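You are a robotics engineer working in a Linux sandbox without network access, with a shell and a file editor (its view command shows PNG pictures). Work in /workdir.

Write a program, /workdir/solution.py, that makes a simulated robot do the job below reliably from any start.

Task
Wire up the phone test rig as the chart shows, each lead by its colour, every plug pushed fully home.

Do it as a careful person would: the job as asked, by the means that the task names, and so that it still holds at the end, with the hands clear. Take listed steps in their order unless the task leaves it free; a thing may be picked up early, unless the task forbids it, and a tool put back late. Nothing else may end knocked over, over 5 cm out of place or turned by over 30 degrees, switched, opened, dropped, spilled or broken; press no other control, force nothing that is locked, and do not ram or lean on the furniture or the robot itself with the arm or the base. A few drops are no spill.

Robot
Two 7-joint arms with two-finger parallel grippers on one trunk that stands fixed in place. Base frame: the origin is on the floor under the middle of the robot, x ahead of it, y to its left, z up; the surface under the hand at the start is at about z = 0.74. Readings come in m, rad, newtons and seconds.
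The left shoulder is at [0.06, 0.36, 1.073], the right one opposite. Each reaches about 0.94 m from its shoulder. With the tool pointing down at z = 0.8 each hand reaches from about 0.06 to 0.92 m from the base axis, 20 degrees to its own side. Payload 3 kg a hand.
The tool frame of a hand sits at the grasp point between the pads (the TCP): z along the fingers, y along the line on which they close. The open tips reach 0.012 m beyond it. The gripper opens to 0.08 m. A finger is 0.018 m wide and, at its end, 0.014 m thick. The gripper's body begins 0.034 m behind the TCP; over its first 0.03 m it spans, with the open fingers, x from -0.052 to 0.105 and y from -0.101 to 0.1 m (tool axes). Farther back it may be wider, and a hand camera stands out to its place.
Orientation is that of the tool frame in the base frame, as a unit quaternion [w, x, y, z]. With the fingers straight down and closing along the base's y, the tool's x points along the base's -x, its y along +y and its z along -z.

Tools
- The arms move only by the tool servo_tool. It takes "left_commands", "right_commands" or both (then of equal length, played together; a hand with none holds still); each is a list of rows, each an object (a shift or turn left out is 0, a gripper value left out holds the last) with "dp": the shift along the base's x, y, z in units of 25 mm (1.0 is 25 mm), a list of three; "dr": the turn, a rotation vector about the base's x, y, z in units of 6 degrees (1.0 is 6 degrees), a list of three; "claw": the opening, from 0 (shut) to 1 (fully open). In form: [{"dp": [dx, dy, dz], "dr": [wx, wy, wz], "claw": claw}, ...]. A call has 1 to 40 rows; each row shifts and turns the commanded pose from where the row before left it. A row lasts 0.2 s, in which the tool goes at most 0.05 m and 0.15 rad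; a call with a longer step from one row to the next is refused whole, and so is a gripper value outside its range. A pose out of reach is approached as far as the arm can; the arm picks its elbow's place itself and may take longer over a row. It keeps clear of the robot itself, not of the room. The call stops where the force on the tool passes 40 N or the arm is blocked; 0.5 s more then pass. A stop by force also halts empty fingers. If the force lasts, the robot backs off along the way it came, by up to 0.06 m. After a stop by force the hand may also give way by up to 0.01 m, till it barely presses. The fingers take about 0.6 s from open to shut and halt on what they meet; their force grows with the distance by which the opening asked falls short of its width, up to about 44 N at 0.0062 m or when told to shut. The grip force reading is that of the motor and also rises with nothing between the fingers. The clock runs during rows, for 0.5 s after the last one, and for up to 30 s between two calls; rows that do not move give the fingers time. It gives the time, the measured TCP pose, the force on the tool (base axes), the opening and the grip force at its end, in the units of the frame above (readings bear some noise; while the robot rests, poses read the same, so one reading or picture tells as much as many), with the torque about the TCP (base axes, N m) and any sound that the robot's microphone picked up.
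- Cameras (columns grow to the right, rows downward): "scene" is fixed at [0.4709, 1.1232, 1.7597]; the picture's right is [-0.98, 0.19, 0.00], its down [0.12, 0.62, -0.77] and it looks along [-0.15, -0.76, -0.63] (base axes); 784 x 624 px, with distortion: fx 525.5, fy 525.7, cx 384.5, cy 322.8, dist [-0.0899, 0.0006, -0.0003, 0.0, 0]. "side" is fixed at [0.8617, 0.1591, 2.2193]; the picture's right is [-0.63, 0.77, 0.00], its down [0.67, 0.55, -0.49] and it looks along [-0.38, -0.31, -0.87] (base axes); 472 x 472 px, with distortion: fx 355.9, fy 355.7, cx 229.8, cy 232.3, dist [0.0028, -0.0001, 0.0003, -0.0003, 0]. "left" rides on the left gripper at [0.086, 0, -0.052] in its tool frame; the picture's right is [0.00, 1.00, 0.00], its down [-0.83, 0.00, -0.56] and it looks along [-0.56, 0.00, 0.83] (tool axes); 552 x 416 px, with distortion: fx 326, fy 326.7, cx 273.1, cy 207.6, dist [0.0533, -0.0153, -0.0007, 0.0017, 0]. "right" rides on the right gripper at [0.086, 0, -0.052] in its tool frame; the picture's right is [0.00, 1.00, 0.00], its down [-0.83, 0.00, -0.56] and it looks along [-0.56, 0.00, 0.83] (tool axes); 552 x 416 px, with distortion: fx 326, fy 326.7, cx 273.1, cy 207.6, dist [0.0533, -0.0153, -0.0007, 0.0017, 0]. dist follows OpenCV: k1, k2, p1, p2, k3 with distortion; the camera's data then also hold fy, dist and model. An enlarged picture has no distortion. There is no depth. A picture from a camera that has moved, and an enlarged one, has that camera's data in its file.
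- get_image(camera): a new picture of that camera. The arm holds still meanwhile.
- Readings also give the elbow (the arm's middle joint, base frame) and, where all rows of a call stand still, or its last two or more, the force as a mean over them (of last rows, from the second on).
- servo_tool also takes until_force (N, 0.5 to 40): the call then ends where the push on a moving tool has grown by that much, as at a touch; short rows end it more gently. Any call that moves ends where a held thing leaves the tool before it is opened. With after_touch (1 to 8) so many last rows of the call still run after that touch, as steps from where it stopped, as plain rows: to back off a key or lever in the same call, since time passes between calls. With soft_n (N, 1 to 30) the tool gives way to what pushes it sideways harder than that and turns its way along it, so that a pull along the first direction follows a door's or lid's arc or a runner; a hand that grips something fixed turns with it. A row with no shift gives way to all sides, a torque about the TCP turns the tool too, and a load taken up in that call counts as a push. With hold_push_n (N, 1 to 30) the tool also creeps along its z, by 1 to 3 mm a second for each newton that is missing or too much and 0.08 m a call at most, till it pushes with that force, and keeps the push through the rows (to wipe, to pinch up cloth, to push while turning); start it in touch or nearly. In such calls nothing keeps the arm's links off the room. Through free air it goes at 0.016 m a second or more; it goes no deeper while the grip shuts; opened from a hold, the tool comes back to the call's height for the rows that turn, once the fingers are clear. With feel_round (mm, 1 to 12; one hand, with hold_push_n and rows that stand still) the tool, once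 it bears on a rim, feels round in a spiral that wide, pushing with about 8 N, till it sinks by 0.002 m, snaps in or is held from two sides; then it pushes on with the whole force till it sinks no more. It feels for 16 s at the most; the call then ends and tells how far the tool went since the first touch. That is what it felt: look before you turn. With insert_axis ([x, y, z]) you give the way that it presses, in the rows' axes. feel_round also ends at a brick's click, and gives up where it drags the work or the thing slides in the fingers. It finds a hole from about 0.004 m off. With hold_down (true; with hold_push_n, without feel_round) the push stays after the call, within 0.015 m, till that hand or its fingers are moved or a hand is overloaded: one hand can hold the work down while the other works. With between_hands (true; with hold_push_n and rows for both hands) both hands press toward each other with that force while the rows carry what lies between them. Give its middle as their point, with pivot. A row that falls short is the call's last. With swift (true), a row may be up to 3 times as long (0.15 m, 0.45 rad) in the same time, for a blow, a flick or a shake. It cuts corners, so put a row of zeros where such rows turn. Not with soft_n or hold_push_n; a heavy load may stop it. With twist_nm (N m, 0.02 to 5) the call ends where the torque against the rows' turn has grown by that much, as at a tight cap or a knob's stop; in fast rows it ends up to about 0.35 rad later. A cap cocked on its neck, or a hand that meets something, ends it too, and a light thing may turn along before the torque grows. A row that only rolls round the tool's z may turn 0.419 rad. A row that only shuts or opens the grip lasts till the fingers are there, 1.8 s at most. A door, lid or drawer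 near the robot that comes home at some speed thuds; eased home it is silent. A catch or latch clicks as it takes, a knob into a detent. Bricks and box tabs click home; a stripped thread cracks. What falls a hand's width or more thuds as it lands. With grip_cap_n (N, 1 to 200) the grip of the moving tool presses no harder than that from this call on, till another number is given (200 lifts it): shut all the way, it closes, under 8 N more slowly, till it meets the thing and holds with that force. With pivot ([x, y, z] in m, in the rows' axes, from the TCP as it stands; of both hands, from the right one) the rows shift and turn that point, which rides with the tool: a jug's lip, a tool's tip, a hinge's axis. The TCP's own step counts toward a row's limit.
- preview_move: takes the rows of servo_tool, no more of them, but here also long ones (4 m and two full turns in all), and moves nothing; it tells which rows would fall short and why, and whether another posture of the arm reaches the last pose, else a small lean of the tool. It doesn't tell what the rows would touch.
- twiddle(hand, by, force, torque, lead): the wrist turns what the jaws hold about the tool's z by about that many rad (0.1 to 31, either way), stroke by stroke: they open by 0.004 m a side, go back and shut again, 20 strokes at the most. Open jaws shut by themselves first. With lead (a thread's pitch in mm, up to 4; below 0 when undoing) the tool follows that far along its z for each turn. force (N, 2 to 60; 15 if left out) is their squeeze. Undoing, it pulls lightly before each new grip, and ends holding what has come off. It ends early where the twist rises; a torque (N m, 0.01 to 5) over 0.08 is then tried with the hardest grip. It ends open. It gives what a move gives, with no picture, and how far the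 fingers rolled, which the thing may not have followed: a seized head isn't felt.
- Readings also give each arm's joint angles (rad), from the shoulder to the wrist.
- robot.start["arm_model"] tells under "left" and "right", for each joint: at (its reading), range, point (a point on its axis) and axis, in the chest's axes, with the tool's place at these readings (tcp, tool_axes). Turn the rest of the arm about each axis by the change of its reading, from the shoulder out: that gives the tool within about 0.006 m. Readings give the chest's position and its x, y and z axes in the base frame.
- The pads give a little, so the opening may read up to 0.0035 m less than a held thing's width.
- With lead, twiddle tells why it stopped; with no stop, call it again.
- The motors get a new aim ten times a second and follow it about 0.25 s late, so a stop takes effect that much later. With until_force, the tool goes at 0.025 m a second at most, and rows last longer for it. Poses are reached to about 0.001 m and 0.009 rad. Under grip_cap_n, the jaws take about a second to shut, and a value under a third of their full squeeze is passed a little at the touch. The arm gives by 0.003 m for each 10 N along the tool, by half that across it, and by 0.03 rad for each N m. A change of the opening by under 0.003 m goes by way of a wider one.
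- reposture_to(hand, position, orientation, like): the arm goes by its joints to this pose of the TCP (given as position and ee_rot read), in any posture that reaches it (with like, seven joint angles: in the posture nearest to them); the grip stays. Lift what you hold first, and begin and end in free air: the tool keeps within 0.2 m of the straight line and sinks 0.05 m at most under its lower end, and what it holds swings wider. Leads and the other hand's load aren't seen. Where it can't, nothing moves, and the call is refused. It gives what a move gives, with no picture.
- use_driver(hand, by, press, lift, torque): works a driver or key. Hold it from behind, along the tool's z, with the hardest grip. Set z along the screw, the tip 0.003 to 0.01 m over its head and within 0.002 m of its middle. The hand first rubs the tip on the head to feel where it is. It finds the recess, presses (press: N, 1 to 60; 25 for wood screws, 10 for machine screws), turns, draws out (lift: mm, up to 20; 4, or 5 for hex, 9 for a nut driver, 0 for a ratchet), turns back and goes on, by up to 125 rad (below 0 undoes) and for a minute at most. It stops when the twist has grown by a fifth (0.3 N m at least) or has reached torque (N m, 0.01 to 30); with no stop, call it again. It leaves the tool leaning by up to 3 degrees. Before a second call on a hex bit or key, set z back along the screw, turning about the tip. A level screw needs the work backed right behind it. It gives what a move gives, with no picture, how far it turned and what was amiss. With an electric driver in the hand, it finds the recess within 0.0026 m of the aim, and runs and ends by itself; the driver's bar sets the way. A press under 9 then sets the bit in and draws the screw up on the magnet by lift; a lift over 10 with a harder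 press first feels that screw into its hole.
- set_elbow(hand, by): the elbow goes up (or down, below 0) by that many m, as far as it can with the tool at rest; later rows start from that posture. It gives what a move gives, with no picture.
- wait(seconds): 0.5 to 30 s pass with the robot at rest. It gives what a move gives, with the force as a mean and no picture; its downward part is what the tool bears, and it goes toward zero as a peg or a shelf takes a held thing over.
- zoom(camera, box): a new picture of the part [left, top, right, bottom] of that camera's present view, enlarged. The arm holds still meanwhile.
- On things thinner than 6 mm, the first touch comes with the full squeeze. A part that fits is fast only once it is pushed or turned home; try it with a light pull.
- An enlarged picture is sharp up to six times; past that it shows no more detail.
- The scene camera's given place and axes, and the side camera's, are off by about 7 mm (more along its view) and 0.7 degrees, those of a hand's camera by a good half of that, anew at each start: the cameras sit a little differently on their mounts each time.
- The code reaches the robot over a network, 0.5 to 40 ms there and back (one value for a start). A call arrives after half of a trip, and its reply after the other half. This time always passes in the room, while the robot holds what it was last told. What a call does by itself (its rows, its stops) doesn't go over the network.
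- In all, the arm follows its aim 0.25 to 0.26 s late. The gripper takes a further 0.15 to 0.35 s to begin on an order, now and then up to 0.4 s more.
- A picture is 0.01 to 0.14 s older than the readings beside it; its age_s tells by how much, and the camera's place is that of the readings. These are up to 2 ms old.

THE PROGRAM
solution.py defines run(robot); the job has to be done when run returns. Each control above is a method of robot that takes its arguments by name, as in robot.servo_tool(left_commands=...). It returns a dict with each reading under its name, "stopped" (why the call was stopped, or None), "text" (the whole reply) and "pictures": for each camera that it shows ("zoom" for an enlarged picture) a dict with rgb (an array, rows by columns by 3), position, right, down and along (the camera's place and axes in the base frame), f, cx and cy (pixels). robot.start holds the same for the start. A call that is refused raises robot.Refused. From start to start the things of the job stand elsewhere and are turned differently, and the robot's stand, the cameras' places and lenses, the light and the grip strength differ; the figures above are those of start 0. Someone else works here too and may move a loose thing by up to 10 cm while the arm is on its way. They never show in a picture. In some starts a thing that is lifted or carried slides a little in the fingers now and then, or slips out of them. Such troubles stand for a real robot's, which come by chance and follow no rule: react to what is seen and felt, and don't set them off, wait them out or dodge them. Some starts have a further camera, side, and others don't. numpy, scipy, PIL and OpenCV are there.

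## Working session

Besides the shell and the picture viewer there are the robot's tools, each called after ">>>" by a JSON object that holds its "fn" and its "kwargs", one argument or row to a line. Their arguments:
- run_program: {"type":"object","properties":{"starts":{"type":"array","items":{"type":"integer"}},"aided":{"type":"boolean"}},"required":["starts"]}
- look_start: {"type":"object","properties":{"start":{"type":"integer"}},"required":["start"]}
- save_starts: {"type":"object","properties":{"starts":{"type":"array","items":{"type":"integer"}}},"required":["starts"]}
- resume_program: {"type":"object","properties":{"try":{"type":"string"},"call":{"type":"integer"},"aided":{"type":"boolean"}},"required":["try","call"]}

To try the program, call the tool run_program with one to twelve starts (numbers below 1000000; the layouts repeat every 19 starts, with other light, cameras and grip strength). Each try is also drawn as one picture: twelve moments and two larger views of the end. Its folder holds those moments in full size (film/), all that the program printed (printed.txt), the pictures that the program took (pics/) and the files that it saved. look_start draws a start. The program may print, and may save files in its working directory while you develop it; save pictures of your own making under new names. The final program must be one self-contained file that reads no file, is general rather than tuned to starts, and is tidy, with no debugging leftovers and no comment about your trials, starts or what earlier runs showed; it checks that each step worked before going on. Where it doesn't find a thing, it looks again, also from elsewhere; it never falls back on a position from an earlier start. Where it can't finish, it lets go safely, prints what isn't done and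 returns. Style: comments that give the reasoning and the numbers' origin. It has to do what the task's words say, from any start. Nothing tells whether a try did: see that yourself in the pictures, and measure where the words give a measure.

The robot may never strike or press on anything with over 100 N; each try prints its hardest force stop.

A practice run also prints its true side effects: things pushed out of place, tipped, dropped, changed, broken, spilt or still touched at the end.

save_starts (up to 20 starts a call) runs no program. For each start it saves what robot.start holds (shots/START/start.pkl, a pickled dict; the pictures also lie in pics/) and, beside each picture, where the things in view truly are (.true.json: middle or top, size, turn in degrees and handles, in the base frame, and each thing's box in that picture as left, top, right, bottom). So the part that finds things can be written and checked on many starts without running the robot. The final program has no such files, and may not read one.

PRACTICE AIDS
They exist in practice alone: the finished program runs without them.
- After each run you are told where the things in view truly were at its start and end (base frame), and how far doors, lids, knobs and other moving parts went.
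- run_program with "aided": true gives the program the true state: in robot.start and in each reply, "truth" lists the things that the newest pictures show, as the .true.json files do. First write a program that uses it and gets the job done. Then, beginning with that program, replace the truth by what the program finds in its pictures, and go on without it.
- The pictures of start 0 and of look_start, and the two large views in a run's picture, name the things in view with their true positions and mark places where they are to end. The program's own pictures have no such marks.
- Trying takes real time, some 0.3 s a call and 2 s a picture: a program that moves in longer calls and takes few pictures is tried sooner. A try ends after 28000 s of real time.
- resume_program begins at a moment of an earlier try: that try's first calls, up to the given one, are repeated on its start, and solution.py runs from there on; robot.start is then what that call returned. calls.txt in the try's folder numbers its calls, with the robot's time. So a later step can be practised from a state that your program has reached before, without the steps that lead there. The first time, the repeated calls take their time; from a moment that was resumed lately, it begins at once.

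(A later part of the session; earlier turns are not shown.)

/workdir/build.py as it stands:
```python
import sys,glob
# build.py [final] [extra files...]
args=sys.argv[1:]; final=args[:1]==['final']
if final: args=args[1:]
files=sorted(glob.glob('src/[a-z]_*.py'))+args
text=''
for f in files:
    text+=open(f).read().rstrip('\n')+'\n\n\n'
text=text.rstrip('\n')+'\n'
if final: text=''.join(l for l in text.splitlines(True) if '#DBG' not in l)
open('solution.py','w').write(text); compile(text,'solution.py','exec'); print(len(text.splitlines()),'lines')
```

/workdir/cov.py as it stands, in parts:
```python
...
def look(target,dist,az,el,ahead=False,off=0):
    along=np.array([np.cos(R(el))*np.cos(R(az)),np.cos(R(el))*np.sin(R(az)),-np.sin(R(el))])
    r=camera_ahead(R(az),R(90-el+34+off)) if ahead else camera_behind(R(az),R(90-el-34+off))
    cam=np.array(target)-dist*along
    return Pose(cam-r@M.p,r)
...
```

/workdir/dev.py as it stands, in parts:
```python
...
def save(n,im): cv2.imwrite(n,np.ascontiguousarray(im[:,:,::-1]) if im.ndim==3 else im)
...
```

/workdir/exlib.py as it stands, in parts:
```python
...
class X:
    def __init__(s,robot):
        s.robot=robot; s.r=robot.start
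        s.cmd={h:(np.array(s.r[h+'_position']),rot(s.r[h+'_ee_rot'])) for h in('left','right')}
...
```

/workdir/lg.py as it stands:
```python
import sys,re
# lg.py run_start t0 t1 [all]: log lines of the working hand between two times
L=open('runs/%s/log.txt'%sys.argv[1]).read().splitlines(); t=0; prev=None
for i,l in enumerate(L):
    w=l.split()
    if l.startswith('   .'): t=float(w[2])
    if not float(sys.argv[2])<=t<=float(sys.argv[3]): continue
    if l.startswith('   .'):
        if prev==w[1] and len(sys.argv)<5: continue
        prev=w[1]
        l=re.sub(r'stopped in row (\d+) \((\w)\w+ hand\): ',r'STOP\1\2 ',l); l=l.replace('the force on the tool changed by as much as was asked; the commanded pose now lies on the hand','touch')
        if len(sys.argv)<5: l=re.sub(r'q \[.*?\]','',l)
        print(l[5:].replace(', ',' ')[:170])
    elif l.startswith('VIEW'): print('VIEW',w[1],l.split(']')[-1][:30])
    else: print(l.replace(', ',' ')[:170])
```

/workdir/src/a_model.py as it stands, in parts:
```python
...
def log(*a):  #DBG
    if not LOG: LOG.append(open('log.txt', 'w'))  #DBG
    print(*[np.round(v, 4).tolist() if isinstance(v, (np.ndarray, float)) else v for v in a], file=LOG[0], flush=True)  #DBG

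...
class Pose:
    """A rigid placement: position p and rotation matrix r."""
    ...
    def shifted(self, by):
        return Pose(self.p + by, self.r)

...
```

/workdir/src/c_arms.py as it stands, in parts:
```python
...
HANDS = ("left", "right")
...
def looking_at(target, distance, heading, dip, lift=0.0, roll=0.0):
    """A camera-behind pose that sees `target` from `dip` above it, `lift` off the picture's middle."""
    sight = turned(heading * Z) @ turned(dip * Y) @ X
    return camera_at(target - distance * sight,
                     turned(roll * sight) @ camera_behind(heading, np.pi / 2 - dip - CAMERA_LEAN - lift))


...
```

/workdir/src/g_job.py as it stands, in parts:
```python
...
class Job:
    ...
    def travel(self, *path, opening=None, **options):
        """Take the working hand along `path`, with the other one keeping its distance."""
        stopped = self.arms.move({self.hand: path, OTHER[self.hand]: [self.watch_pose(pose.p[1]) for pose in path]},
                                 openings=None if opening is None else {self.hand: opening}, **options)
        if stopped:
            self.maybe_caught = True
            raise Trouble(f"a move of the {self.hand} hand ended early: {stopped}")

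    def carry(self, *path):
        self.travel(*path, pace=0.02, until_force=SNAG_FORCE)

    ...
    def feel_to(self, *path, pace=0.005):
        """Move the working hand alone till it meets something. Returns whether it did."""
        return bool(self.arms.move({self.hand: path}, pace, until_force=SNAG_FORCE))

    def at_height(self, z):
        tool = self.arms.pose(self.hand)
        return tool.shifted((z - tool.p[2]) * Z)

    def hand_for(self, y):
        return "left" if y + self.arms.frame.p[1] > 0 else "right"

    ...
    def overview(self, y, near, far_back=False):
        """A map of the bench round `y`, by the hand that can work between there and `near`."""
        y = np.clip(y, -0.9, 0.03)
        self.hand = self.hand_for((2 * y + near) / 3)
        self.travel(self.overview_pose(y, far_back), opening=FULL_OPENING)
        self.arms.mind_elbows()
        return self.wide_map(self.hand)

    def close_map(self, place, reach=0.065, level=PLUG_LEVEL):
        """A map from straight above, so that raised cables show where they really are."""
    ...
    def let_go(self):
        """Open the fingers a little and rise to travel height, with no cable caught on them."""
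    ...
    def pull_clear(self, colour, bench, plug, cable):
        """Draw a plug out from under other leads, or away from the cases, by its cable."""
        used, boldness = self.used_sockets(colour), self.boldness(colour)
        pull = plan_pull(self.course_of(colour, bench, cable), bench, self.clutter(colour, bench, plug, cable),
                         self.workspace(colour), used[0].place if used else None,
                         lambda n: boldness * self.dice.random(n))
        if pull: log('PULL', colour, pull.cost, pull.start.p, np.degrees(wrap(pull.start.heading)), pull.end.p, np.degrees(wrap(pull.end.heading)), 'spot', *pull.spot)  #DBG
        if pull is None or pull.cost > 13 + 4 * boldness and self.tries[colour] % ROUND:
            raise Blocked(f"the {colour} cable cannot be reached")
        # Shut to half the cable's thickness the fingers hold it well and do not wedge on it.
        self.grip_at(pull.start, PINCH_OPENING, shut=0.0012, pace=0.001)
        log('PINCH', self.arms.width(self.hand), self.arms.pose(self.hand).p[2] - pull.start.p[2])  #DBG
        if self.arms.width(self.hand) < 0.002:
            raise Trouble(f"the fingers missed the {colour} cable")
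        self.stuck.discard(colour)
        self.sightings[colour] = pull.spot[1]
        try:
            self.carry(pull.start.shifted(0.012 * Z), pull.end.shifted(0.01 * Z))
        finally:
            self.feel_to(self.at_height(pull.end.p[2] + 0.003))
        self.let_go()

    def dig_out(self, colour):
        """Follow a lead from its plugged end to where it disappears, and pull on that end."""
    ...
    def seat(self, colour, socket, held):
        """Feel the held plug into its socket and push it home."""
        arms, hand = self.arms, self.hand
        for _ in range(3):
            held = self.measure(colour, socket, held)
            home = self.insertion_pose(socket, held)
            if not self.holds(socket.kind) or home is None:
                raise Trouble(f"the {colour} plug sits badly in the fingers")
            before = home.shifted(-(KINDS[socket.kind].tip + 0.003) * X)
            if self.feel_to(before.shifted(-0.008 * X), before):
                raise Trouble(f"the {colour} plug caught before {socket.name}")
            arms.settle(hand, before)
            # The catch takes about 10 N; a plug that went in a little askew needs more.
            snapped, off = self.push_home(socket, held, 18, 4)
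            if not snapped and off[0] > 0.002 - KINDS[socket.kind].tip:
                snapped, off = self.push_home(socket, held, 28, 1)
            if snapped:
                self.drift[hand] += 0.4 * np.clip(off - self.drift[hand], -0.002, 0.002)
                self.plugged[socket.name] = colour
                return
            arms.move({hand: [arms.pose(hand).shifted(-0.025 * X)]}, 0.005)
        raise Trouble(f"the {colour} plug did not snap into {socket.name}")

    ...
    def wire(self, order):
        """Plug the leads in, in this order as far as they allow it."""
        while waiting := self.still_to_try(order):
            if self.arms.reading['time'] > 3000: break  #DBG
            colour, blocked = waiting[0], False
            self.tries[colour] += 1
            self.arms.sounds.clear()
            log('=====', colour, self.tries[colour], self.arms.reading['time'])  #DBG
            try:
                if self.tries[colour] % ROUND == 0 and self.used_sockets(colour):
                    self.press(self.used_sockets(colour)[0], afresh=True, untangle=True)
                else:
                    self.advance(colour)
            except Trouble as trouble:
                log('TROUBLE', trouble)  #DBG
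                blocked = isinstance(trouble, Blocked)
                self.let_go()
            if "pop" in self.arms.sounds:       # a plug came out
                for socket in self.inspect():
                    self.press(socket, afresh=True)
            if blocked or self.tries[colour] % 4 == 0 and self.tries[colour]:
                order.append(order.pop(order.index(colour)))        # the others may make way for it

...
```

View /workdir/runs/028_start88/film.png

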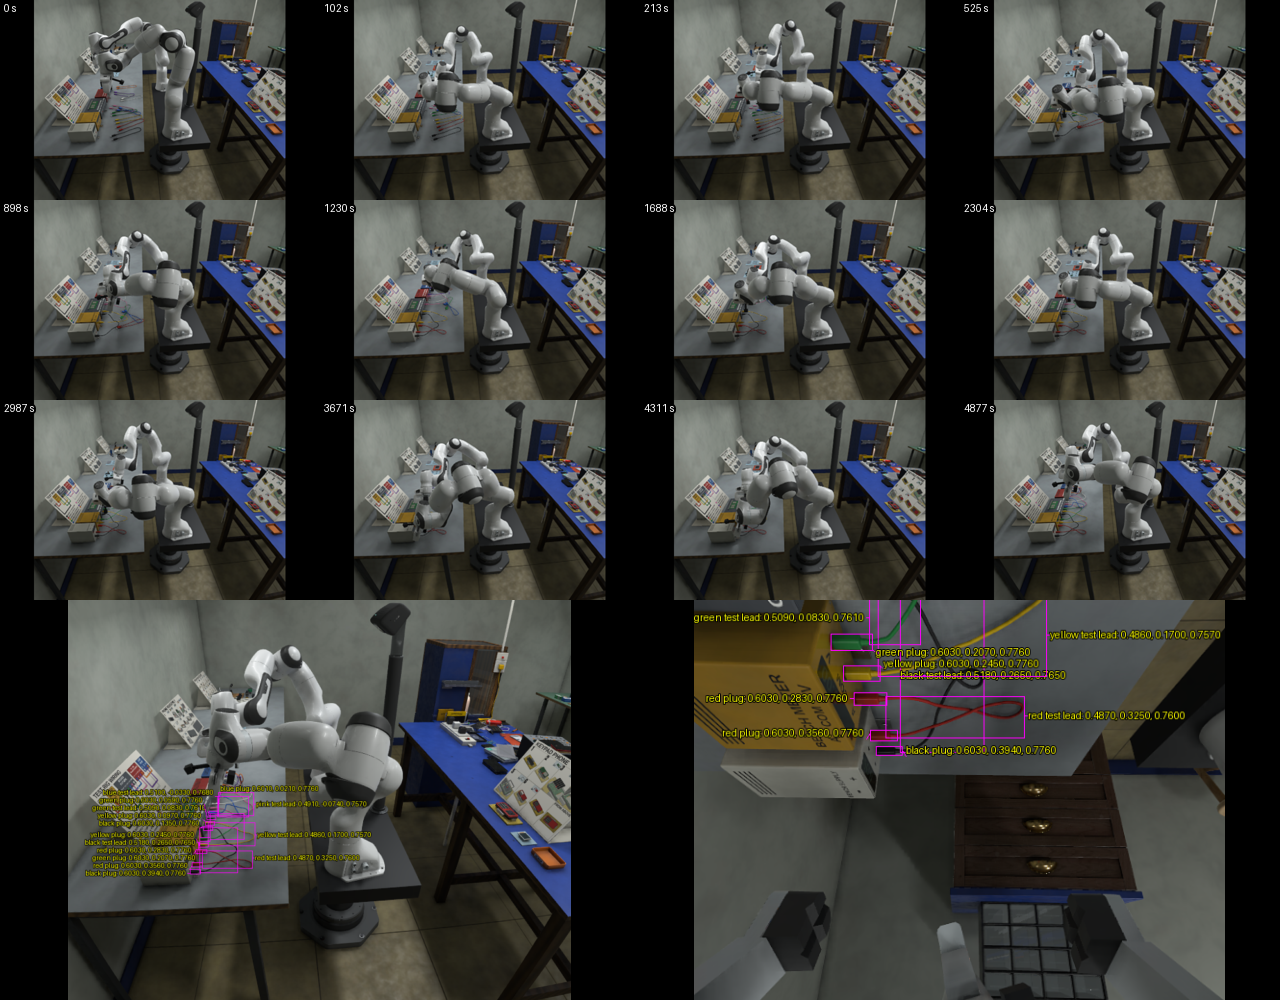

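```bash
cd /workdir && python3 lg.py 028_start88 1590 1717 | grep -v "^VIEW\|^ELBOW" | cut -c1-170 | head -70; grep -n "^PULL\|^FOUND purple\|^=====" runs/028_start88/log.txt | awk -F: '$1>1250' | grep -A2 "===== purple" | grep -v "^--" | cut -c1-170 | head -50
```

```text
834 1593.5 r [-0.1214 -0.6443 0.0699] e [-1.4 -0.4 -0.1] F [-0.1 -0.2 -0.5] w 0.0497   
835 1595.4 r [-0.1219 -0.6438 0.0899] e [-0.5 0.5 -0.1] F [0.0 0.9 -0.2] w 0.0497   
836 1597.3 r [-0.1219 -0.6438 0.0899] e [-0.5 0.5 -0.1] F [0.0 0.1 -0.2] w 0.0   
FINGERS 0.13 0.0
===== green 6 1598.3
839 1603.7 l [-0.1187 -0.4498 0.1856] e [0.9 0.4 -1.9] F [0.2 -0.2 -0.4] w 0.0795   
842 1611.5 r [-0.1864 -0.4758 0.2071] e [-0.4 -0.1 -0.9] F [-0.3 -0.3 -0.3] w 0.08   
FOUND green [(0.69 [-0.197 -0.475] 112 'banana')]
845 1616.6 r [-0.2655 -0.4758 0.0987] e [0.8 -0.3 1.2] F [-0.1 -0.3 0.2] w 0.08   
CLOSE green 0.6265 [-0.1961 -0.4754] 112.0225 FIXTURE TEST grip (55.1 0.016 -68 0) False HIGH
848 1622.8 r [-0.118 -0.5727 0.1872] e [1.6 1.6 -0.3] F [0.1 -1.3 0.0] w 0.08   
851 1626.6 r [-0.0557 -0.4832 0.2078] e [0.3 2.5 -0.2] F [-1.0 0.1 -0.1] w 0.08   
854 1630.6 r [-0.0568 -0.6664 0.2089] e [-0.8 -0.7 0.9] F [0.2 0.4 -0.7] w 0.08   
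PULL green 29.941 [-0.1457 -0.5852 0.02] -59.3008 [-0.1661 -0.7095 0.013] -99.3008 spot -0.1811 -0.5904
857 1635.7 r [-0.1458 -0.5854 0.0898] e [-0.0 -0.3 -0.2] F [-0.3 -0.4 0.3] w 0.0127   
858 1637.1 r [-0.1458 -0.5855 0.0598] e [-0.0 -0.4 -0.2] F [0.5 0.5 -0.2] w 0.0127   
859 1639.4 r [-0.1469 -0.586 0.0257] e [-1.1 -0.9 -0.3] F [0.9 -0.1 0.7] w 0.0127   
860 1641.5 r [-0.1462 -0.585 0.0202] e [-0.4 0.1 0.2] F [0.0 0.1 1.0] w 0.0126   
861 1643.1 r [-0.1461 -0.585 0.0203] e [-0.3 0.1 0.3] F [-0.9 0.0 -0.2] w 0.0025   
PINCH 0.0025 0.0003
862 1648.9 r [-0.1618 -0.6916 0.0226] e [4.3 17.9 -0.4] F [-0.5 0.4 0.6] w 0.0002  pop STOP11r the held thing left the tool; the commanded pose is now the measured one
863 1650.4 r [-0.1616 -0.6909 0.0197] e [0.2 0.7 3.7] F [0.0 0.5 2.2] w 0.0002   STOP4r the force on the tool changed by as much as was asked; the commanded pose now lies
TROUBLE a move of the right hand ended early: stopped in row 11 (right hand): the held thing left the tool; the commanded pose is now the measured one
864 1651.9 r [-0.1619 -0.6907 0.0193] e [-0.3 0.2 -0.4] F [-0.6 0.0 0.4] w 0.0079   
865 1655.8 r [-0.1626 -0.6914 0.0893] e [-0.7 -0.7 -0.7] F [0.8 0.3 -0.4] w 0.0079   
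866 1657.3 r [-0.1625 -0.6914 0.0893] e [-0.6 -0.7 -0.7] F [0.2 -0.1 -0.2] w 0.0   
FINGERS 0.11 0.0
869 1662.3 l [-0.0963 -0.0566 0.1285] e [1.3 -1.1 0.0] F [0.2 0.4 0.1] w 0.0795   
CHECK SUPPLY - black 0.62 [-0.0 0.7 1.1]
CHECK SUPPLY + red 0.64 [-0.0 1.0 0.0]
CHECK METER A red 0.62 [0.2 0.5 -0.3]
872 1666.7 l [-0.0972 -0.2049 0.1285] e [0.5 -0.9 0.0] F [0.0 0.4 -0.4] w 0.0795   
CHECK METER COM yellow 0.58 [-0.3 0.7 0.0]
CHECK FIXTURE GND black 0.62 [-0.2 0.7 -0.9]
875 1671.1 l [-0.0979 -0.3337 0.1294] e [-0.3 1.3 0.9] F [0.4 0.3 0.0] w 0.0795   
CHECK FIXTURE BATT yellow 0.62 [-0.2 1.2 0.6]
878 1677.4 r [-0.0976 -0.4639 0.1284] e [0.0 0.1 -0.1] F [-1.0 -0.1 0.6] w 0.0798   
CHECK FIXTURE AUDIO pink 0.59 [0.5 0.2 0.3]
CHECK FIXTURE USB white -0.08 [-9.5 4.3 -2.3]
881 1680.5 r [-0.0959 -0.594 0.1283] e [1.7 -1.0 -0.2] F [-0.3 -0.1 0.0] w 0.0798   
CHECK PROGRAMMER AUDIO pink 0.6 [0.5 0.5 0.3]
CHECK PROGRAMMER USB purple 0.61 [-0.2 -3.8 12.6]
CHECK PROGRAMMER 12V orange 0.7 [0.5 0.2 -0.6]
884 1683.7 r [-0.0987 -0.7334 0.1281] e [-1.0 0.6 -0.4] F [0.1 -0.2 -0.2] w 0.0798   
CHECK HUB 1 white 0.35 [0.5 1.5 2.6]
CHECK HUB 2 purple 0.67 [0.3 0.3 0.3]
CHECK HUB 12V orange 0.69 [0.3 0.2 -0.6]
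===== redo FIXTURE_USB 1684.7
887 1688.2 r [-0.0218 -0.4488 0.0916] e [0.3 0.3 -1.3] F [0.1 -0.7 -0.5] w 0.0235   
888 1689.3 r [-0.0223 -0.4499 0.088] e [-0.2 -0.8 0.1] F [-0.8 0.8 0.1] w 0.0235   
889 1690.5 r [-0.0222 -0.4492 0.0879] e [-0.1 -0.1 -0.0] F [-0.3 -0.3 0.6] w 0.0235   
890 1692.8 r [-0.0224 -0.4493 0.0548] e [-0.3 -0.2 0.9] F [-0.1 0.0 -0.1] w 0.0235   
891 1694.9 r [-0.0223 -0.4489 0.0483] e [-0.2 0.2 0.4] F [-0.8 0.1 -0.3] w 0.0235   
892 1696.4 r [-0.0223 -0.4491 0.0482] e [-0.2 -0.0 0.3] F [-0.2 -0.5 -0.3] w 0.0   
TROUBLE the fingers closed to 0.0000 m at FIXTURE USB
893 1697.7 r [-0.0222 -0.4491 0.0482] e [-0.1 -0.0 0.3] F [0.0 0.3 0.1] w 0.0082   
894 1700.5 r [-0.023 -0.4485 0.09] e [-0.8 0.6 0.0] F [0.3 -0.6 -0.9] w 0.0082   
895 1702.0 r [-0.023 -0.4485 0.09] e [-0.8 0.6 0.0] F [0.4 -0.7 0.5] w 0.0   
FINGERS 0.1 0.0
===== redo PROGRAMMER_USB 1703.0
898 1705.0 r [-0.0238 -0.5942 0.0931] e [-1.7 -1.1 0.2] F [0.4 0.7 -0.9] w 0.0231   
899 1706.1 r [-0.0218 -0.5931 0.0881] e [0.3 -0.0 0.2] F [-0.3 -0.6 -0.3] w 0.0231   
900 1708.4 r [-0.0219 -0.5924 0.0534] e [0.2 0.7 -0.5] F [0.5 -0.1 0.5] w 0.0231   
901 1709.8 r [-0.0218 -0.5923 0.0488] e [0.3 0.8 0.9] F [0.1 0.7 1.7] w 0.0228   
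902 1711.3 r [-0.0221 -0.5926 0.0486] e [0.0 0.5 0.7] F [-0.3 0.2 0.9] w 0.0   
TROUBLE the fingers closed to 0.0000 m at PROGRAMMER USB
903 1712.8 r [-0.0221 -0.5926 0.0488] e [0.0 0.5 0.9] F [-0.6 -0.7 1.0] w 0.008   
904 1715.5 r [-0.0224 -0.5926 0.0893] e [-0.3 -0.0 -0.7] F [-0.8 0.2 -0.2] w 0.008   
905 1716.8 r [-0.0224 -0.5926 0.0893] e [-0.3 -0.0 -0.7] F [-0.0 -0.3 0.7] w 0.0   
FINGERS 0.09 0.0
1314:===== purple 2 1831.9
1337:FOUND purple []
1351:PULL purple 25.772 [-0.1529, -0.6472, 0.0162] -2.1482 [-0.2285, -0.5788, 0.013] -42.1482 spot -0.0691 -0.5946
1530:===== purple 3 2106.7
1554:FOUND purple []
1567:PULL purple 20.8534 [-0.1496, -0.6474, 0.0162] 1.1337 [-0.229, -0.5834, 0.013] -38.8663 spot -0.07 -0.5965
1584:===== purple 4 2169.4
1607:FOUND purple []
1621:PULL purple 10.3477 [-0.0429, -0.5955, 0.0181] -4.1961 [-0.1175, -0.59, 0.013] -4.1961 spot -0.0763 -0.5949
1906:===== purple 5 2653.4
1930:FOUND purple [(0.37, [-0.074, -0.649], 25, 'usb-c')]
1935:===== purple 6 2684.4
1961:FOUND purple []
1974:PULL purple 32.573 [-0.0829, -0.6507, 0.042] 41.9114 [-0.1821, -0.573, 0.013] -38.0886 spot -0.0852 -0.5894
1993:===== purple 7 2753.0
1994:===== lift HUB_2 2753.0
2060:===== redo HUB_1 2843.8
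2099:===== purple 8 2906.3
2122:FOUND purple []
2135:PULL purple 30.8914 [-0.1017, -0.6231, 0.052] 27.1849 [-0.2076, -0.5548, 0.013] -32.8151 spot -0.0995 -0.5804
2137:===== purple 9 2942.6
2158:FOUND purple []
2171:PULL purple 31.9297 [-0.1017, -0.6224, 0.05] 29.0617 [-0.2098, -0.5577, 0.013] -30.9383 spot -0.101 -0.5822
2173:===== purple 10 2977.3
2194:FOUND purple []
2207:PULL purple 32.0953 [-0.1057, -0.6252, 0.05] 32.7975 [-0.2071, -0.5731, 0.013] -27.2025 spot -0.0908 -0.5894
```

```bash
cd /workdir && cat > t39.py <<'E'
import sys,glob,re,json,numpy as np
# pulls and how they ended
rows=[]
for d in sorted(sum([glob.glob('runs/%s_start*'%r) for r in sys.argv[1:]],[])):
    L=open(d+'/log.txt').read().splitlines(); t=0
    for i,l in enumerate(L):
        if l.startswith('   .'): t=float(l.split()[2])
        if l.startswith('PULL'):
            a,b=[np.array(json.loads(x)) for x in re.findall(r'\[.*?\]',l)]
            for j in range(i+1,min(i+40,len(L))):
                if L[j].startswith('====='): break
                if L[j].startswith('PINCH'):
                    m=L[j+1]
                    if m.startswith('   .'):
                        p,e,F=[np.array(json.loads(x)) for x in re.findall(r'\[.*?\]',m)[:3]]
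                        rows.append((d[5:],t,l.split()[1],float(l.split()[2]),a,b,p,F,'stopped' in m,'left the tool' in m,' pop' in m,float(L[j].split()[1])))
print(len(rows),'pulls;',sum(r[8] for r in rows),'stopped;',sum(r[10] for r in rows),'popped')
for r in rows:
    if r[8] or r[10]: print(r[0],int(r[1]),r[2],'P%d'%r[3],r[4].round(3).tolist(),'went',(r[6]-r[4]).round(3).tolist(),'of',(r[5]-r[4])[:2].round(2).tolist(),'F',r[7].tolist(),'w',r[11],'LEFT'*r[9],'POP'*r[10])
E
python3 t39.py 025 028 | sed 's/, / /g'
```

```text
167 pulls; 36 stopped; 2 popped
025_start59 1143 purple P10 [-0.184 -0.648 0.016] went [-0.066 -0.071 0.008] of [-0.08 -0.08] F [2.2 1.5 -0.1] w 0.0028  
025_start59 1186 purple P10 [-0.228 -0.678 0.011] went [-0.019 -0.062 0.012] of [-0.03 -0.09] F [-0.2 -0.3 -0.7] w 0.0024  POP
025_start62 829 pink P5 [-0.217 -0.407 0.011] went [-0.043 0.077 0.012] of [-0.04 0.08] F [3.8 -2.4 0.7] w 0.0026  
025_start65 277 green P3 [-0.098 -0.329 0.013] went [-0.015 -0.01 0.01] of [-0.03 -0.02] F [0.9 0.0 -0.4] w 0.0027  
025_start65 523 green P4 [-0.162 -0.286 0.011] went [-0.118 0.032 0.013] of [-0.12 0.03] F [2.1 -0.7 0.6] w 0.0028  
025_start69 708 blue P7 [-0.169 -0.392 0.018] went [-0.078 0.044 0.006] of [-0.09 0.05] F [1.7 -1.0 0.8] w 0.0023  
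025_start69 879 blue P20 [-0.146 -0.379 0.016] went [-0.03 0.061 0.008] of [-0.03 0.07] F [2.1 -2.1 -0.1] w 0.0031  
025_start69 1395 blue P25 [-0.109 -0.346 0.028] went [-0.007 -0.018 0.01] of [-0.06 -0.12] F [4.7 -0.0 -0.1] w 0.0024  
025_start71 487 purple P6 [-0.23 -0.761 0.011] went [0.022 -0.096 0.013] of [0.02 -0.1] F [2.6 2.3 0.8] w 0.0021  
025_start71 1084 green P6 [-0.212 -0.182 0.011] went [-0.019 0.11 0.012] of [-0.02 0.11] F [3.0 -2.4 1.0] w 0.0026  
025_start74 1473 white P13 [-0.159 -0.521 0.016] went [-0.005 -0.003 0.012] of [-0.1 -0.05] F [3.0 -0.9 0.2] w 0.0031  
025_start74 1514 white P14 [-0.161 -0.523 0.016] went [-0.004 -0.002 0.013] of [-0.12 -0.05] F [2.8 -0.9 0.7] w 0.0035  
025_start74 1580 white P15 [-0.144 -0.533 0.016] went [-0.006 -0.001 0.012] of [-0.14 -0.01] F [2.3 -0.2 0.8] w 0.0036  
028_start76 814 red P7 [-0.162 -0.132 0.011] went [-0.102 0.031 0.014] of [-0.12 0.04] F [2.7 -0.5 -0.8] w 0.0026  
028_start76 883 red P5 [-0.192 -0.114 0.016] went [-0.005 -0.005 0.012] of [-0.07 -0.06] F [2.7 0.9 0.4] w 0.002  
028_start76 925 red P7 [-0.236 -0.111 0.011] went [-0.004 -0.009 0.012] of [-0.05 -0.08] F [4.0 -0.1 -1.1] w 0.0026  
028_start76 964 red P6 [-0.237 -0.11 0.011] went [-0.004 -0.011 0.012] of [-0.05 -0.08] F [4.2 -1.1 -0.4] w 0.0026  
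028_start76 1436 red P6 [-0.191 -0.117 0.016] went [-0.004 -0.001 0.012] of [-0.08 -0.0] F [1.0 0.6 0.4] w 0.0026  
028_start76 1477 red P7 [-0.244 -0.106 0.011] went [-0.004 -0.02 0.013] of [-0.03 -0.12] F [4.1 0.2 -0.1] w 0.003  
028_start78 1091 green P5 [-0.15 -0.396 0.016] went [-0.008 0.001 0.012] of [-0.09 0.01] F [2.9 0.0 0.8] w 0.0023  
028_start78 1144 green P4 [-0.133 -0.382 0.018] went [-0.006 0.002 0.011] of [-0.1 0.01] F [2.9 0.8 0.6] w 0.0024  
028_start78 1193 green P19 [-0.131 -0.43 0.022] went [-0.014 0.013 0.011] of [-0.11 0.08] F [3.2 0.0 0.2] w 0.0028  
028_start78 1248 green P7 [-0.159 -0.396 0.016] went [-0.008 0.005 0.012] of [-0.09 0.04] F [3.7 0.9 0.1] w 0.0023  
028_start78 1301 green P5 [-0.116 -0.365 0.022] went [-0.003 -0.001 0.011] of [-0.09 -0.02] F [2.8 0.6 0.8] w 0.0024  
028_start78 1358 green P5 [-0.146 -0.386 0.016] went [-0.004 -0.001 0.012] of [-0.1 -0.02] F [3.0 1.9 0.6] w 0.0026  
028_start78 1499 green P5 [-0.22 -0.393 0.011] went [-0.042 0.079 0.011] of [-0.05 0.09] F [2.3 -1.9 0.3] w 0.0021  
028_start78 1659 green P4 [-0.156 -0.365 0.054] went [-0.042 0.053 -0.021] of [-0.05 0.07] F [2.7 -2.6 -0.6] w 0.0037  
028_start78 1759 green P4 [-0.203 -0.352 0.02] went [-0.017 0.025 0.007] of [-0.03 0.04] F [2.5 -1.8 0.2] w 0.0024  
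028_start78 1828 green P10 [-0.256 -0.294 0.011] went [0.003 0.032 0.011] of [0.0 0.07] F [3.1 -3.8 0.4] w 0.0022  
028_start78 1986 green P21 [-0.153 -0.495 0.05] went [-0.014 -0.035 -0.008] of [-0.03 -0.07] F [3.1 2.5 -0.8] w 0.0025  
028_start84 714 green P15 [-0.153 -0.244 0.064] went [0.02 0.042 -0.027] of [0.03 0.06] F [2.5 -2.6 -1.3] w 0.0028  
028_start88 1630 green P29 [-0.146 -0.585 0.02] went [-0.016 -0.106 0.003] of [-0.02 -0.12] F [-0.5 0.4 0.6] w 0.0025 LEFT POP
028_start88 1748 purple P12 [-0.052 -0.601 0.03] went [-0.001 0.003 0.011] of [-0.08 0.09] F [2.5 -0.1 -1.1] w 0.0025  
028_start88 2146 purple P20 [-0.15 -0.647 0.016] went [-0.003 0.004 0.012] of [-0.08 0.06] F [4.5 1.3 0.1] w 0.0028  
028_start88 2208 purple P10 [-0.043 -0.596 0.018] went [0.001 -0.001 0.007] of [-0.07 0.01] F [4.2 -0.7 -1.1] w 0.0027  
028_start88 2725 purple P32 [-0.083 -0.651 0.042] went [-0.017 0.015 0.006] of [-0.1 0.08] F [0.3 -0.2 1.3] w 0.0059  
```

```bash
cd /workdir && ls shots/12 shots/12/pics 2>/dev/null; grep -h SURVEY runs/028_start88/log.txt runs/028_start107/log.txt runs/025_start69/log.txt runs/021_start50/log.txt runs/028_start78/log.txt 2>/dev/null | sed 's/.*}//'; ls runs/027_start12 runs/027_start12/pics 2>/dev/null| head; du -sh runs; python3 summ.py 028 107 all | cut -c1-200 | head -12
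```

```text
shots/12:
pics
start.pkl

shots/12/pics:
000_left.json
000_left.png
000_left.true.json
000_right.json
000_right.png
000_right.true.json
000_scene.json
000_scene.png
000_scene.true.json
000_side.json
000_side.png
000_side.true.json
 ['purple', 'white', 'yellow', 'black', 'pink', 'blue', 'red', 'green', 'orange'] harm 4.1 was 11.3
 ['purple', 'white', 'yellow', 'red', 'pink', 'blue', 'black', 'green', 'orange'] harm 3.0 was 12.8
 ['purple', 'white', 'yellow', 'black', 'pink', 'blue', 'red', 'green', 'orange'] harm 4.1 was 12.8
 ['purple', 'white', 'yellow', 'black', 'pink', 'blue', 'red', 'green', 'orange'] harm 4.1 was 12.9
 ['blue', 'orange', 'red', 'black', 'purple', 'green', 'yellow', 'pink', 'white'] harm 4.0 was 8.6
runs/027_start12:
calls.txt
film.png
log.txt
printed.txt
solution.py
240M	runs
## 028_start107 All 18 plugs are home as the chart shows. E30
  purple@47: g0.4 OK | g0.0 OK
  white@168: g0.0 OK | g2.6 <landed 0.008 m too high> | g9.1H P4 <shake off> | g0.7 OK
  yellow@382: g0.0 OK | g1.8 OK
  red@488: g0.0 no(-2.1) OK | g3.4H OK
  pink@597: g1.6 OK | <pink was not there a closer look> | unseen P4 | g1.7 OK
  blue@754: g16.1H P6 | g28.2H P44 <blue cable cannot be reached>
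  black@821: g1.8 OK | g0.6 OK
  green@929: g3.9H <stop force tool changed by as much> | g4.5H P17 <green cable cannot be reached>
  orange@990: g0.0 OK | g1.5 OK
  blue@1080: g26.2H P49 <blue cable cannot be reached>
  green@1101: g4.8H OK | g0.0 OK
```

>>> {"fn": "look_start", "kwargs": {
  "start": 88
}}

```text
time: 0.0
left_position: [0.4954, 0.2104, 1.03]
left_ee_rot: [-0.001, 0.001, 1.0, 0.0]
left_contact_force: [0.2, 0.3, 0.2]
left_torque: [-0.01, 0.0, 0.01]
left_width: 0.0799
left_grip_force: 0.3
left_joint angles: [0.216, -0.211, 0.112, 2.417, 0.03, 0.935, 0.307]
left_elbow: [0.0726, 0.3469, 1.401]
right_position: [0.6626, -0.2208, 1.0782]
right_ee_rot: [0.0, 0.0, 1.0, 0.0]
right_contact_force: [0.1, 0.0, 0.7]
right_torque: [0.02, 0.0, 0.02]
right_width: 0.08
right_grip_force: 0.0
right_joint angles: [0.152, 0.208, 0.082, 1.78, -0.019, 1.154, 0.239]
right_elbow: [0.2045, -0.3304, 1.3634]
chest position: [0.0001, -0.0001, 1.073]
chest axes: [[1.0, -0.0002, 0.0], [0.0002, 1.0, 0.0], [0.0, 0.0, 1.0]]
pictures: runs/029_start88/pics/000_scene.png, runs/029_start88/pics/000_right.png, runs/029_start88/pics/000_left.png, runs/029_start88/pics/000_side.png
```

```bash
cd /workdir && rm -f v/a.png; python3 -c "
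from PIL import Image
a=Image.open('shots/12/pics/000_left.png'); b=Image.open('shots/12/pics/000_right.png'); c=Image.open('shots/12/pics/000_side.png')
c=c.crop((60,100,400,400)).resize((680,600),Image.LANCZOS)
im=Image.new('RGB',(552+680,832)); im.paste(a,(0,0)); im.paste(b,(0,416)); im.paste(c,(552,0)); im.save('v/a.png')"
```

```text
(no output)
```

View /workdir/v/a.png

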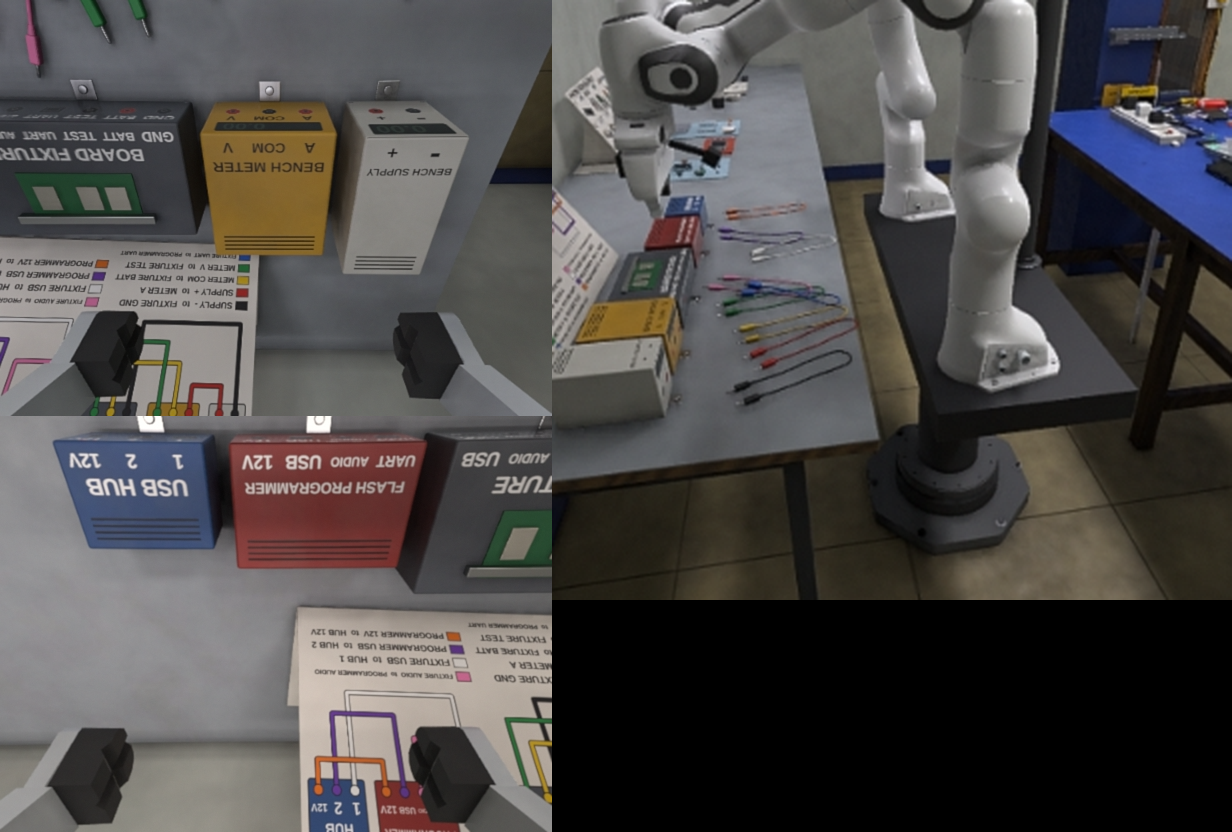

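```bash
cd /workdir && python3 lg.py 028_start76 870 930 | grep -v "^ELBOW" | cut -c1-150 | grep -n "PULL\|=====\|FOUND\|CLOSE\|stereo"; python3 lg.py 028_start78 1060 1150 | cut -c1-150 | grep "PULL\|=====\|FOUND\|CLOSE\|stereo"; grep -h ^FRAME runs/028_start76/log.txt runs/028_start78/log.txt; sed -n '1,3p;440,444p' runs/028_start76/calls.txt | cut -c1-150
cat > x_look.py <<'E'
def run(robot):
    # after a replay: look at the bench round the place where the hands stand
    job = Job.__new__(Job)
    start = dict(robot.start)
    start['pictures'] = {hand: robot.get_image(camera=hand)['pictures'][hand] for hand in HANDS}
    start.update({k: v for k, v in robot.wait(seconds=0.5).items() if k != 'pictures'})
    class R:
        def __getattr__(self, name): return getattr(robot, name)
    r = R(); r.start = start
    job.__init__(r)
    arms = job.arms
    arms.frame = Pose([*FRAME_XY, 0.74]); arms.frame_known = True
    job.hand = job.hand_for(LOOK_Y)
    job.overview(LOOK_Y, LOOK_Y)
    job.close_map((-0.04, LOOK_Y))
    for heading in (-0.5, 0.5):
        job.travel(looking_at(np.array([-0.04, LOOK_Y, 0.02]), 0.24, heading, 0.7))
        arms.look(job.hand, [-0.04, LOOK_Y, 0.02], 1.5)
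E
echo "FRAME_XY, LOOK_Y = (0.7129, 0.3438), -0.12" > x_par.py; python3 build.py x_look.py x_par.py
```

```text
3:FOUND red [(0.64 [-0.107 -0.127] -1 'banana')]
6:CLOSE red 0.6551 [-0.1063 -0.1264] -3.8197 SUPPLY + grip (15.5 0.0306 -36 20) False HIGH
8:VIEW 434_left  stereo
10:VIEW 437_left  stereo
11:PULL red 5.2382 [-0.1924 -0.114 0.0162] -1.656 [-0.2629 -0.1698 0.013] 38.344 spot -0.1776 -0.1461
29:===== red 3 911.1
32:FOUND red [(0.7 [-0.106 -0.126] -3 'banana')]
35:CLOSE red 0.6392 [-0.105 -0.1266] -4.4882 SUPPLY + grip (17.0 0.0306 -36 20) False HIGH
37:VIEW 461_left  stereo
39:VIEW 464_left  stereo
40:PULL red 7.7483 [-0.2362 -0.1108 0.011] -21.0307 [-0.2826 -0.188 0.013] 58.9693 spot -0.1579 -0.1448
FOUND green [(0.62 [-0.05 -0.307] 62 'banana')]
CLOSE green 0.693 [-0.0507 -0.3075] 62.5783 METER V grip None True 
VIEW 573_right  stereo
VIEW 576_right  stereo
PULL green 5.4176 [-0.1495 -0.3962 0.0162] 36.4423 [-0.2393 -0.3906 0.013] -3.5577 spot -0.1155 -0.3382
===== green 2 1115.2
FOUND green [(0.71 [-0.05 -0.307] 61 'banana')]
CLOSE green 0.6617 [-0.0494 -0.3063] 62.1008 METER V grip None True 
VIEW 597_left  stereo
VIEW 600_left  stereo
PULL green 4.8551 [-0.1332 -0.3822 0.018] 35.7868 [-0.2349 -0.3747 0.013] -4.2132 spot -0.1257 -0.3348
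FRAME [0.7126, 0.3436, 0.7403] -0.0007 0.0477
FRAME [0.7137, 0.2933, 0.7399] -0.0008 0.0588
1 3.9 s reposture_to
2 7.8 s reposture_to
3 8.9 s servo_tool
440 883.9 s servo_tool
441 884.9 s wait
442 884.9 s get_image
443 887.7 s servo_tool
444 889.1 s servo_tool
1844 lines
```

```bash
cd /workdir && sed -n '425,470p' runs/028_start76/calls.txt | tr '\n' ';' | cut -c1-1500; python3 lg.py 028_start76 880 912 | cut -c1-110 | head -24
```

```text
425 860.6 s servo_tool;426 864.8 s servo_tool;427 866.5 s servo_tool;428 868.4 s servo_tool;429 869.4 s wait;430 869.5 s get_image;431 871.2 s servo_tool;432 872.3 s wait;433 872.3 s get_image;434 875.7 s servo_tool;435 876.7 s wait;436 876.7 s zoom;437 880.5 s servo_tool;438 881.5 s wait;439 881.5 s get_image;440 883.9 s servo_tool;441 884.9 s wait;442 884.9 s get_image;443 887.7 s servo_tool;444 889.1 s servo_tool;445 890.2 s servo_tool;446 891.3 s servo_tool;447 892.5 s servo_tool;448 894.8 s servo_tool;449 897.1 s servo_tool;450 898.7 s servo_tool;451 900.7 s servo_tool;452 902.2 s servo_tool;453 904.6 s servo_tool;454 908.5 s servo_tool;455 910.0 s servo_tool;456 911.1 s wait;457 911.1 s get_image;458 912.9 s servo_tool;459 913.9 s wait;460 913.9 s get_image;461 917.2 s servo_tool;462 918.2 s wait;463 918.3 s zoom;464 921.7 s servo_tool;465 922.8 s wait;466 922.8 s get_image;467 925.0 s servo_tool;468 926.0 s wait;469 926.0 s get_image;470 929.1 s servo_tool;
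432 880.5 l [-0.0582 0.0015 0.2084] e [-2.2 1.3 0.4] F [0.1 -1.0 0.3] w 0.0801   
VIEW 434_left  stereo
435 883.9 l [-0.0553 -0.1813 0.2097] e [0.7 -1.5 1.7] F [0.8 0.3 0.4] w 0.0801   
VIEW 437_left  stereo
PULL red 5.2382 [-0.1924 -0.114 0.0162] -1.656 [-0.2629 -0.1698 0.013] 38.344 spot -0.1776 -0.1461
438 887.7 l [-0.1928 -0.1125 0.09] e [-0.4 1.5 -0.0] F [1.7 -0.6 0.0] w 0.0131   
439 889.1 l [-0.1914 -0.1149 0.0542] e [1.0 -0.9 -2.0] F [-0.5 -0.7 0.6] w 0.0131   
440 890.2 l [-0.1908 -0.1141 0.0565] e [1.6 -0.1 0.3] F [0.7 -0.8 0.2] w 0.0131   
441 891.3 l [-0.1919 -0.1148 0.0573] e [0.5 -0.8 1.1] F [-0.6 -0.0 0.7] w 0.0131   
442 892.5 l [-0.1924 -0.1131 0.0573] e [-0.0 0.9 1.1] F [-0.3 -0.6 1.0] w 0.0131   
443 894.8 l [-0.1927 -0.1129 0.0222] e [-0.3 1.1 -0.0] F [0.5 0.4 0.2] w 0.0131   
444 897.1 l [-0.1926 -0.1143 0.0165] e [-0.2 -0.3 0.3] F [0.9 0.4 -0.3] w 0.0131   
445 898.7 l [-0.1931 -0.1141 0.0164] e [-0.7 -0.1 0.2] F [0.8 0.8 0.2] w 0.002   
PINCH 0.002 0.0002
446 900.7 l [-0.1971 -0.1194 0.0285] e [65.9 50.3 5.5] F [2.7 0.9 0.4] w 0.002   STOP5l the force on the tool 
447 902.2 l [-0.1962 -0.1195 0.0157] e [0.9 -0.1 -0.3] F [4.9 0.7 0.6] w 0.002   
TROUBLE a move of the left hand ended early: stopped in row 5 (left hand): the force on the tool changed by as
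448 904.6 l [-0.1952 -0.1197 0.0166] e [1.9 -0.3 0.6] F [0.4 0.4 -0.1] w 0.0102   
449 908.5 l [-0.1975 -0.1197 0.0884] e [-2.3 0.0 -1.6] F [0.2 -0.2 -0.6] w 0.0102   
450 910.0 l [-0.1975 -0.12 0.0885] e [-2.3 -0.3 -1.5] F [-0.4 -0.8 0.2] w 0.0   
VIEW 452_left  fingers
FINGERS 0.06 0.0
===== red 3 911.1
```

>>> {"fn": "resume_program", "kwargs": {
  "try": "028_start76",
  "call": 460
}}

```text
start 76: the program ran to its end; ended at 964 s after 15 calls; force stops 9, the hardest at 40 N; side effects: none; picture: runs/030_start76/film.png
truly, at the start (base frame, m): black test lead middle [0.514, 0.303, 0.743]; black plug middle [0.621, 0.37, 0.745], turned -66.0 degrees; black plug middle [0.633, 0.329, 0.745], turned -66.0 degrees; red test lead middle [0.504, 0.247, 0.744]; red plug middle [0.621, 0.289, 0.745], turned -79.0 degrees; red plug middle [0.629, 0.248, 0.745], turned -81.0 degrees; yellow test lead middle [0.53, 0.177, 0.743]; yellow plug middle [0.653, 0.183, 0.745], turned -101.0 degrees; yellow plug middle [0.651, 0.155, 0.746], turned -89.0 degrees; green test lead middle [0.538, 0.156, 0.745]; green plug middle [0.649, 0.099, 0.745], turned -124.0 degrees; green plug middle [0.623, 0.067, 0.745], turned -123.0 degrees; blue test lead middle [0.51, -0.008, 0.742]; blue plug middle [0.633, -0.019, 0.746], turned -105.0 degrees; blue plug middle [0.622, -0.059, 0.746], turned -105.0 degrees; pink test lead middle [0.526, -0.152, 0.742]
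truly, at the end (base frame, m): black test lead middle [0.615, 0.217, 0.764]; black plug middle [0.702, 0.085, 0.776], turned -91.0 degrees; black plug middle [0.703, 0.344, 0.776], turned -89.0 degrees; red test lead middle [0.532, 0.206, 0.745]; red plug middle [0.647, 0.273, 0.745], turned 122.0 degrees; red plug middle [0.632, 0.223, 0.748], turned 83.0 degrees; yellow test lead middle [0.575, 0.19, 0.75]; yellow plug middle [0.702, 0.195, 0.776], turned -90.0 degrees; yellow plug middle [0.67, 0.104, 0.746], turned -115.0 degrees; green test lead middle [0.582, 0.139, 0.746]; green plug middle [0.631, 0.028, 0.745], turned -169.0 degrees; green plug middle [0.572, 0.009, 0.746], turned 179.0 degrees; blue test lead middle [0.51, -0.009, 0.742]; blue plug middle [0.633, -0.019, 0.746], turned -102.0 degrees; blue plug middle [0.622, -0.059, 0.746], turned -105.0 degrees; pink test lead middle [0.527, -0.152, 0.742]
```

```bash
cd /workdir && python3 - <<'E'
p='src/g_job.py'; s=open(p).read()
def rep(a,b):
    global s
    assert s.count(a)==1,(a,s.count(a)); s=s.replace(a,b)
rep('''        try:
            self.carry(pull.start.shifted(0.012 * Z), pull.end.shifted(0.01 * Z))
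        finally:
            self.feel_to(self.at_height(pull.end.p[2] + 0.003))
        self.let_go()
''','''        self.carry(pull.start.shifted(0.012 * Z), pull.end.shifted(0.01 * Z))
        self.feel_to(self.at_height(pull.end.p[2] + 0.003))
        self.let_go()
''')
rep("if self.arms.reading['time'] > 3000: break","if self.arms.reading['time'] > 3300: break")
rep('''        for _ in range(3):
            for socket in self.faulty:''','''        for _ in range(3):
            if self.arms.reading['time'] > 3300: break  #DBG
            for socket in self.faulty:''')
open(p,'w').write(s)
E
python3 build.py
```

```text
1820 lines
```

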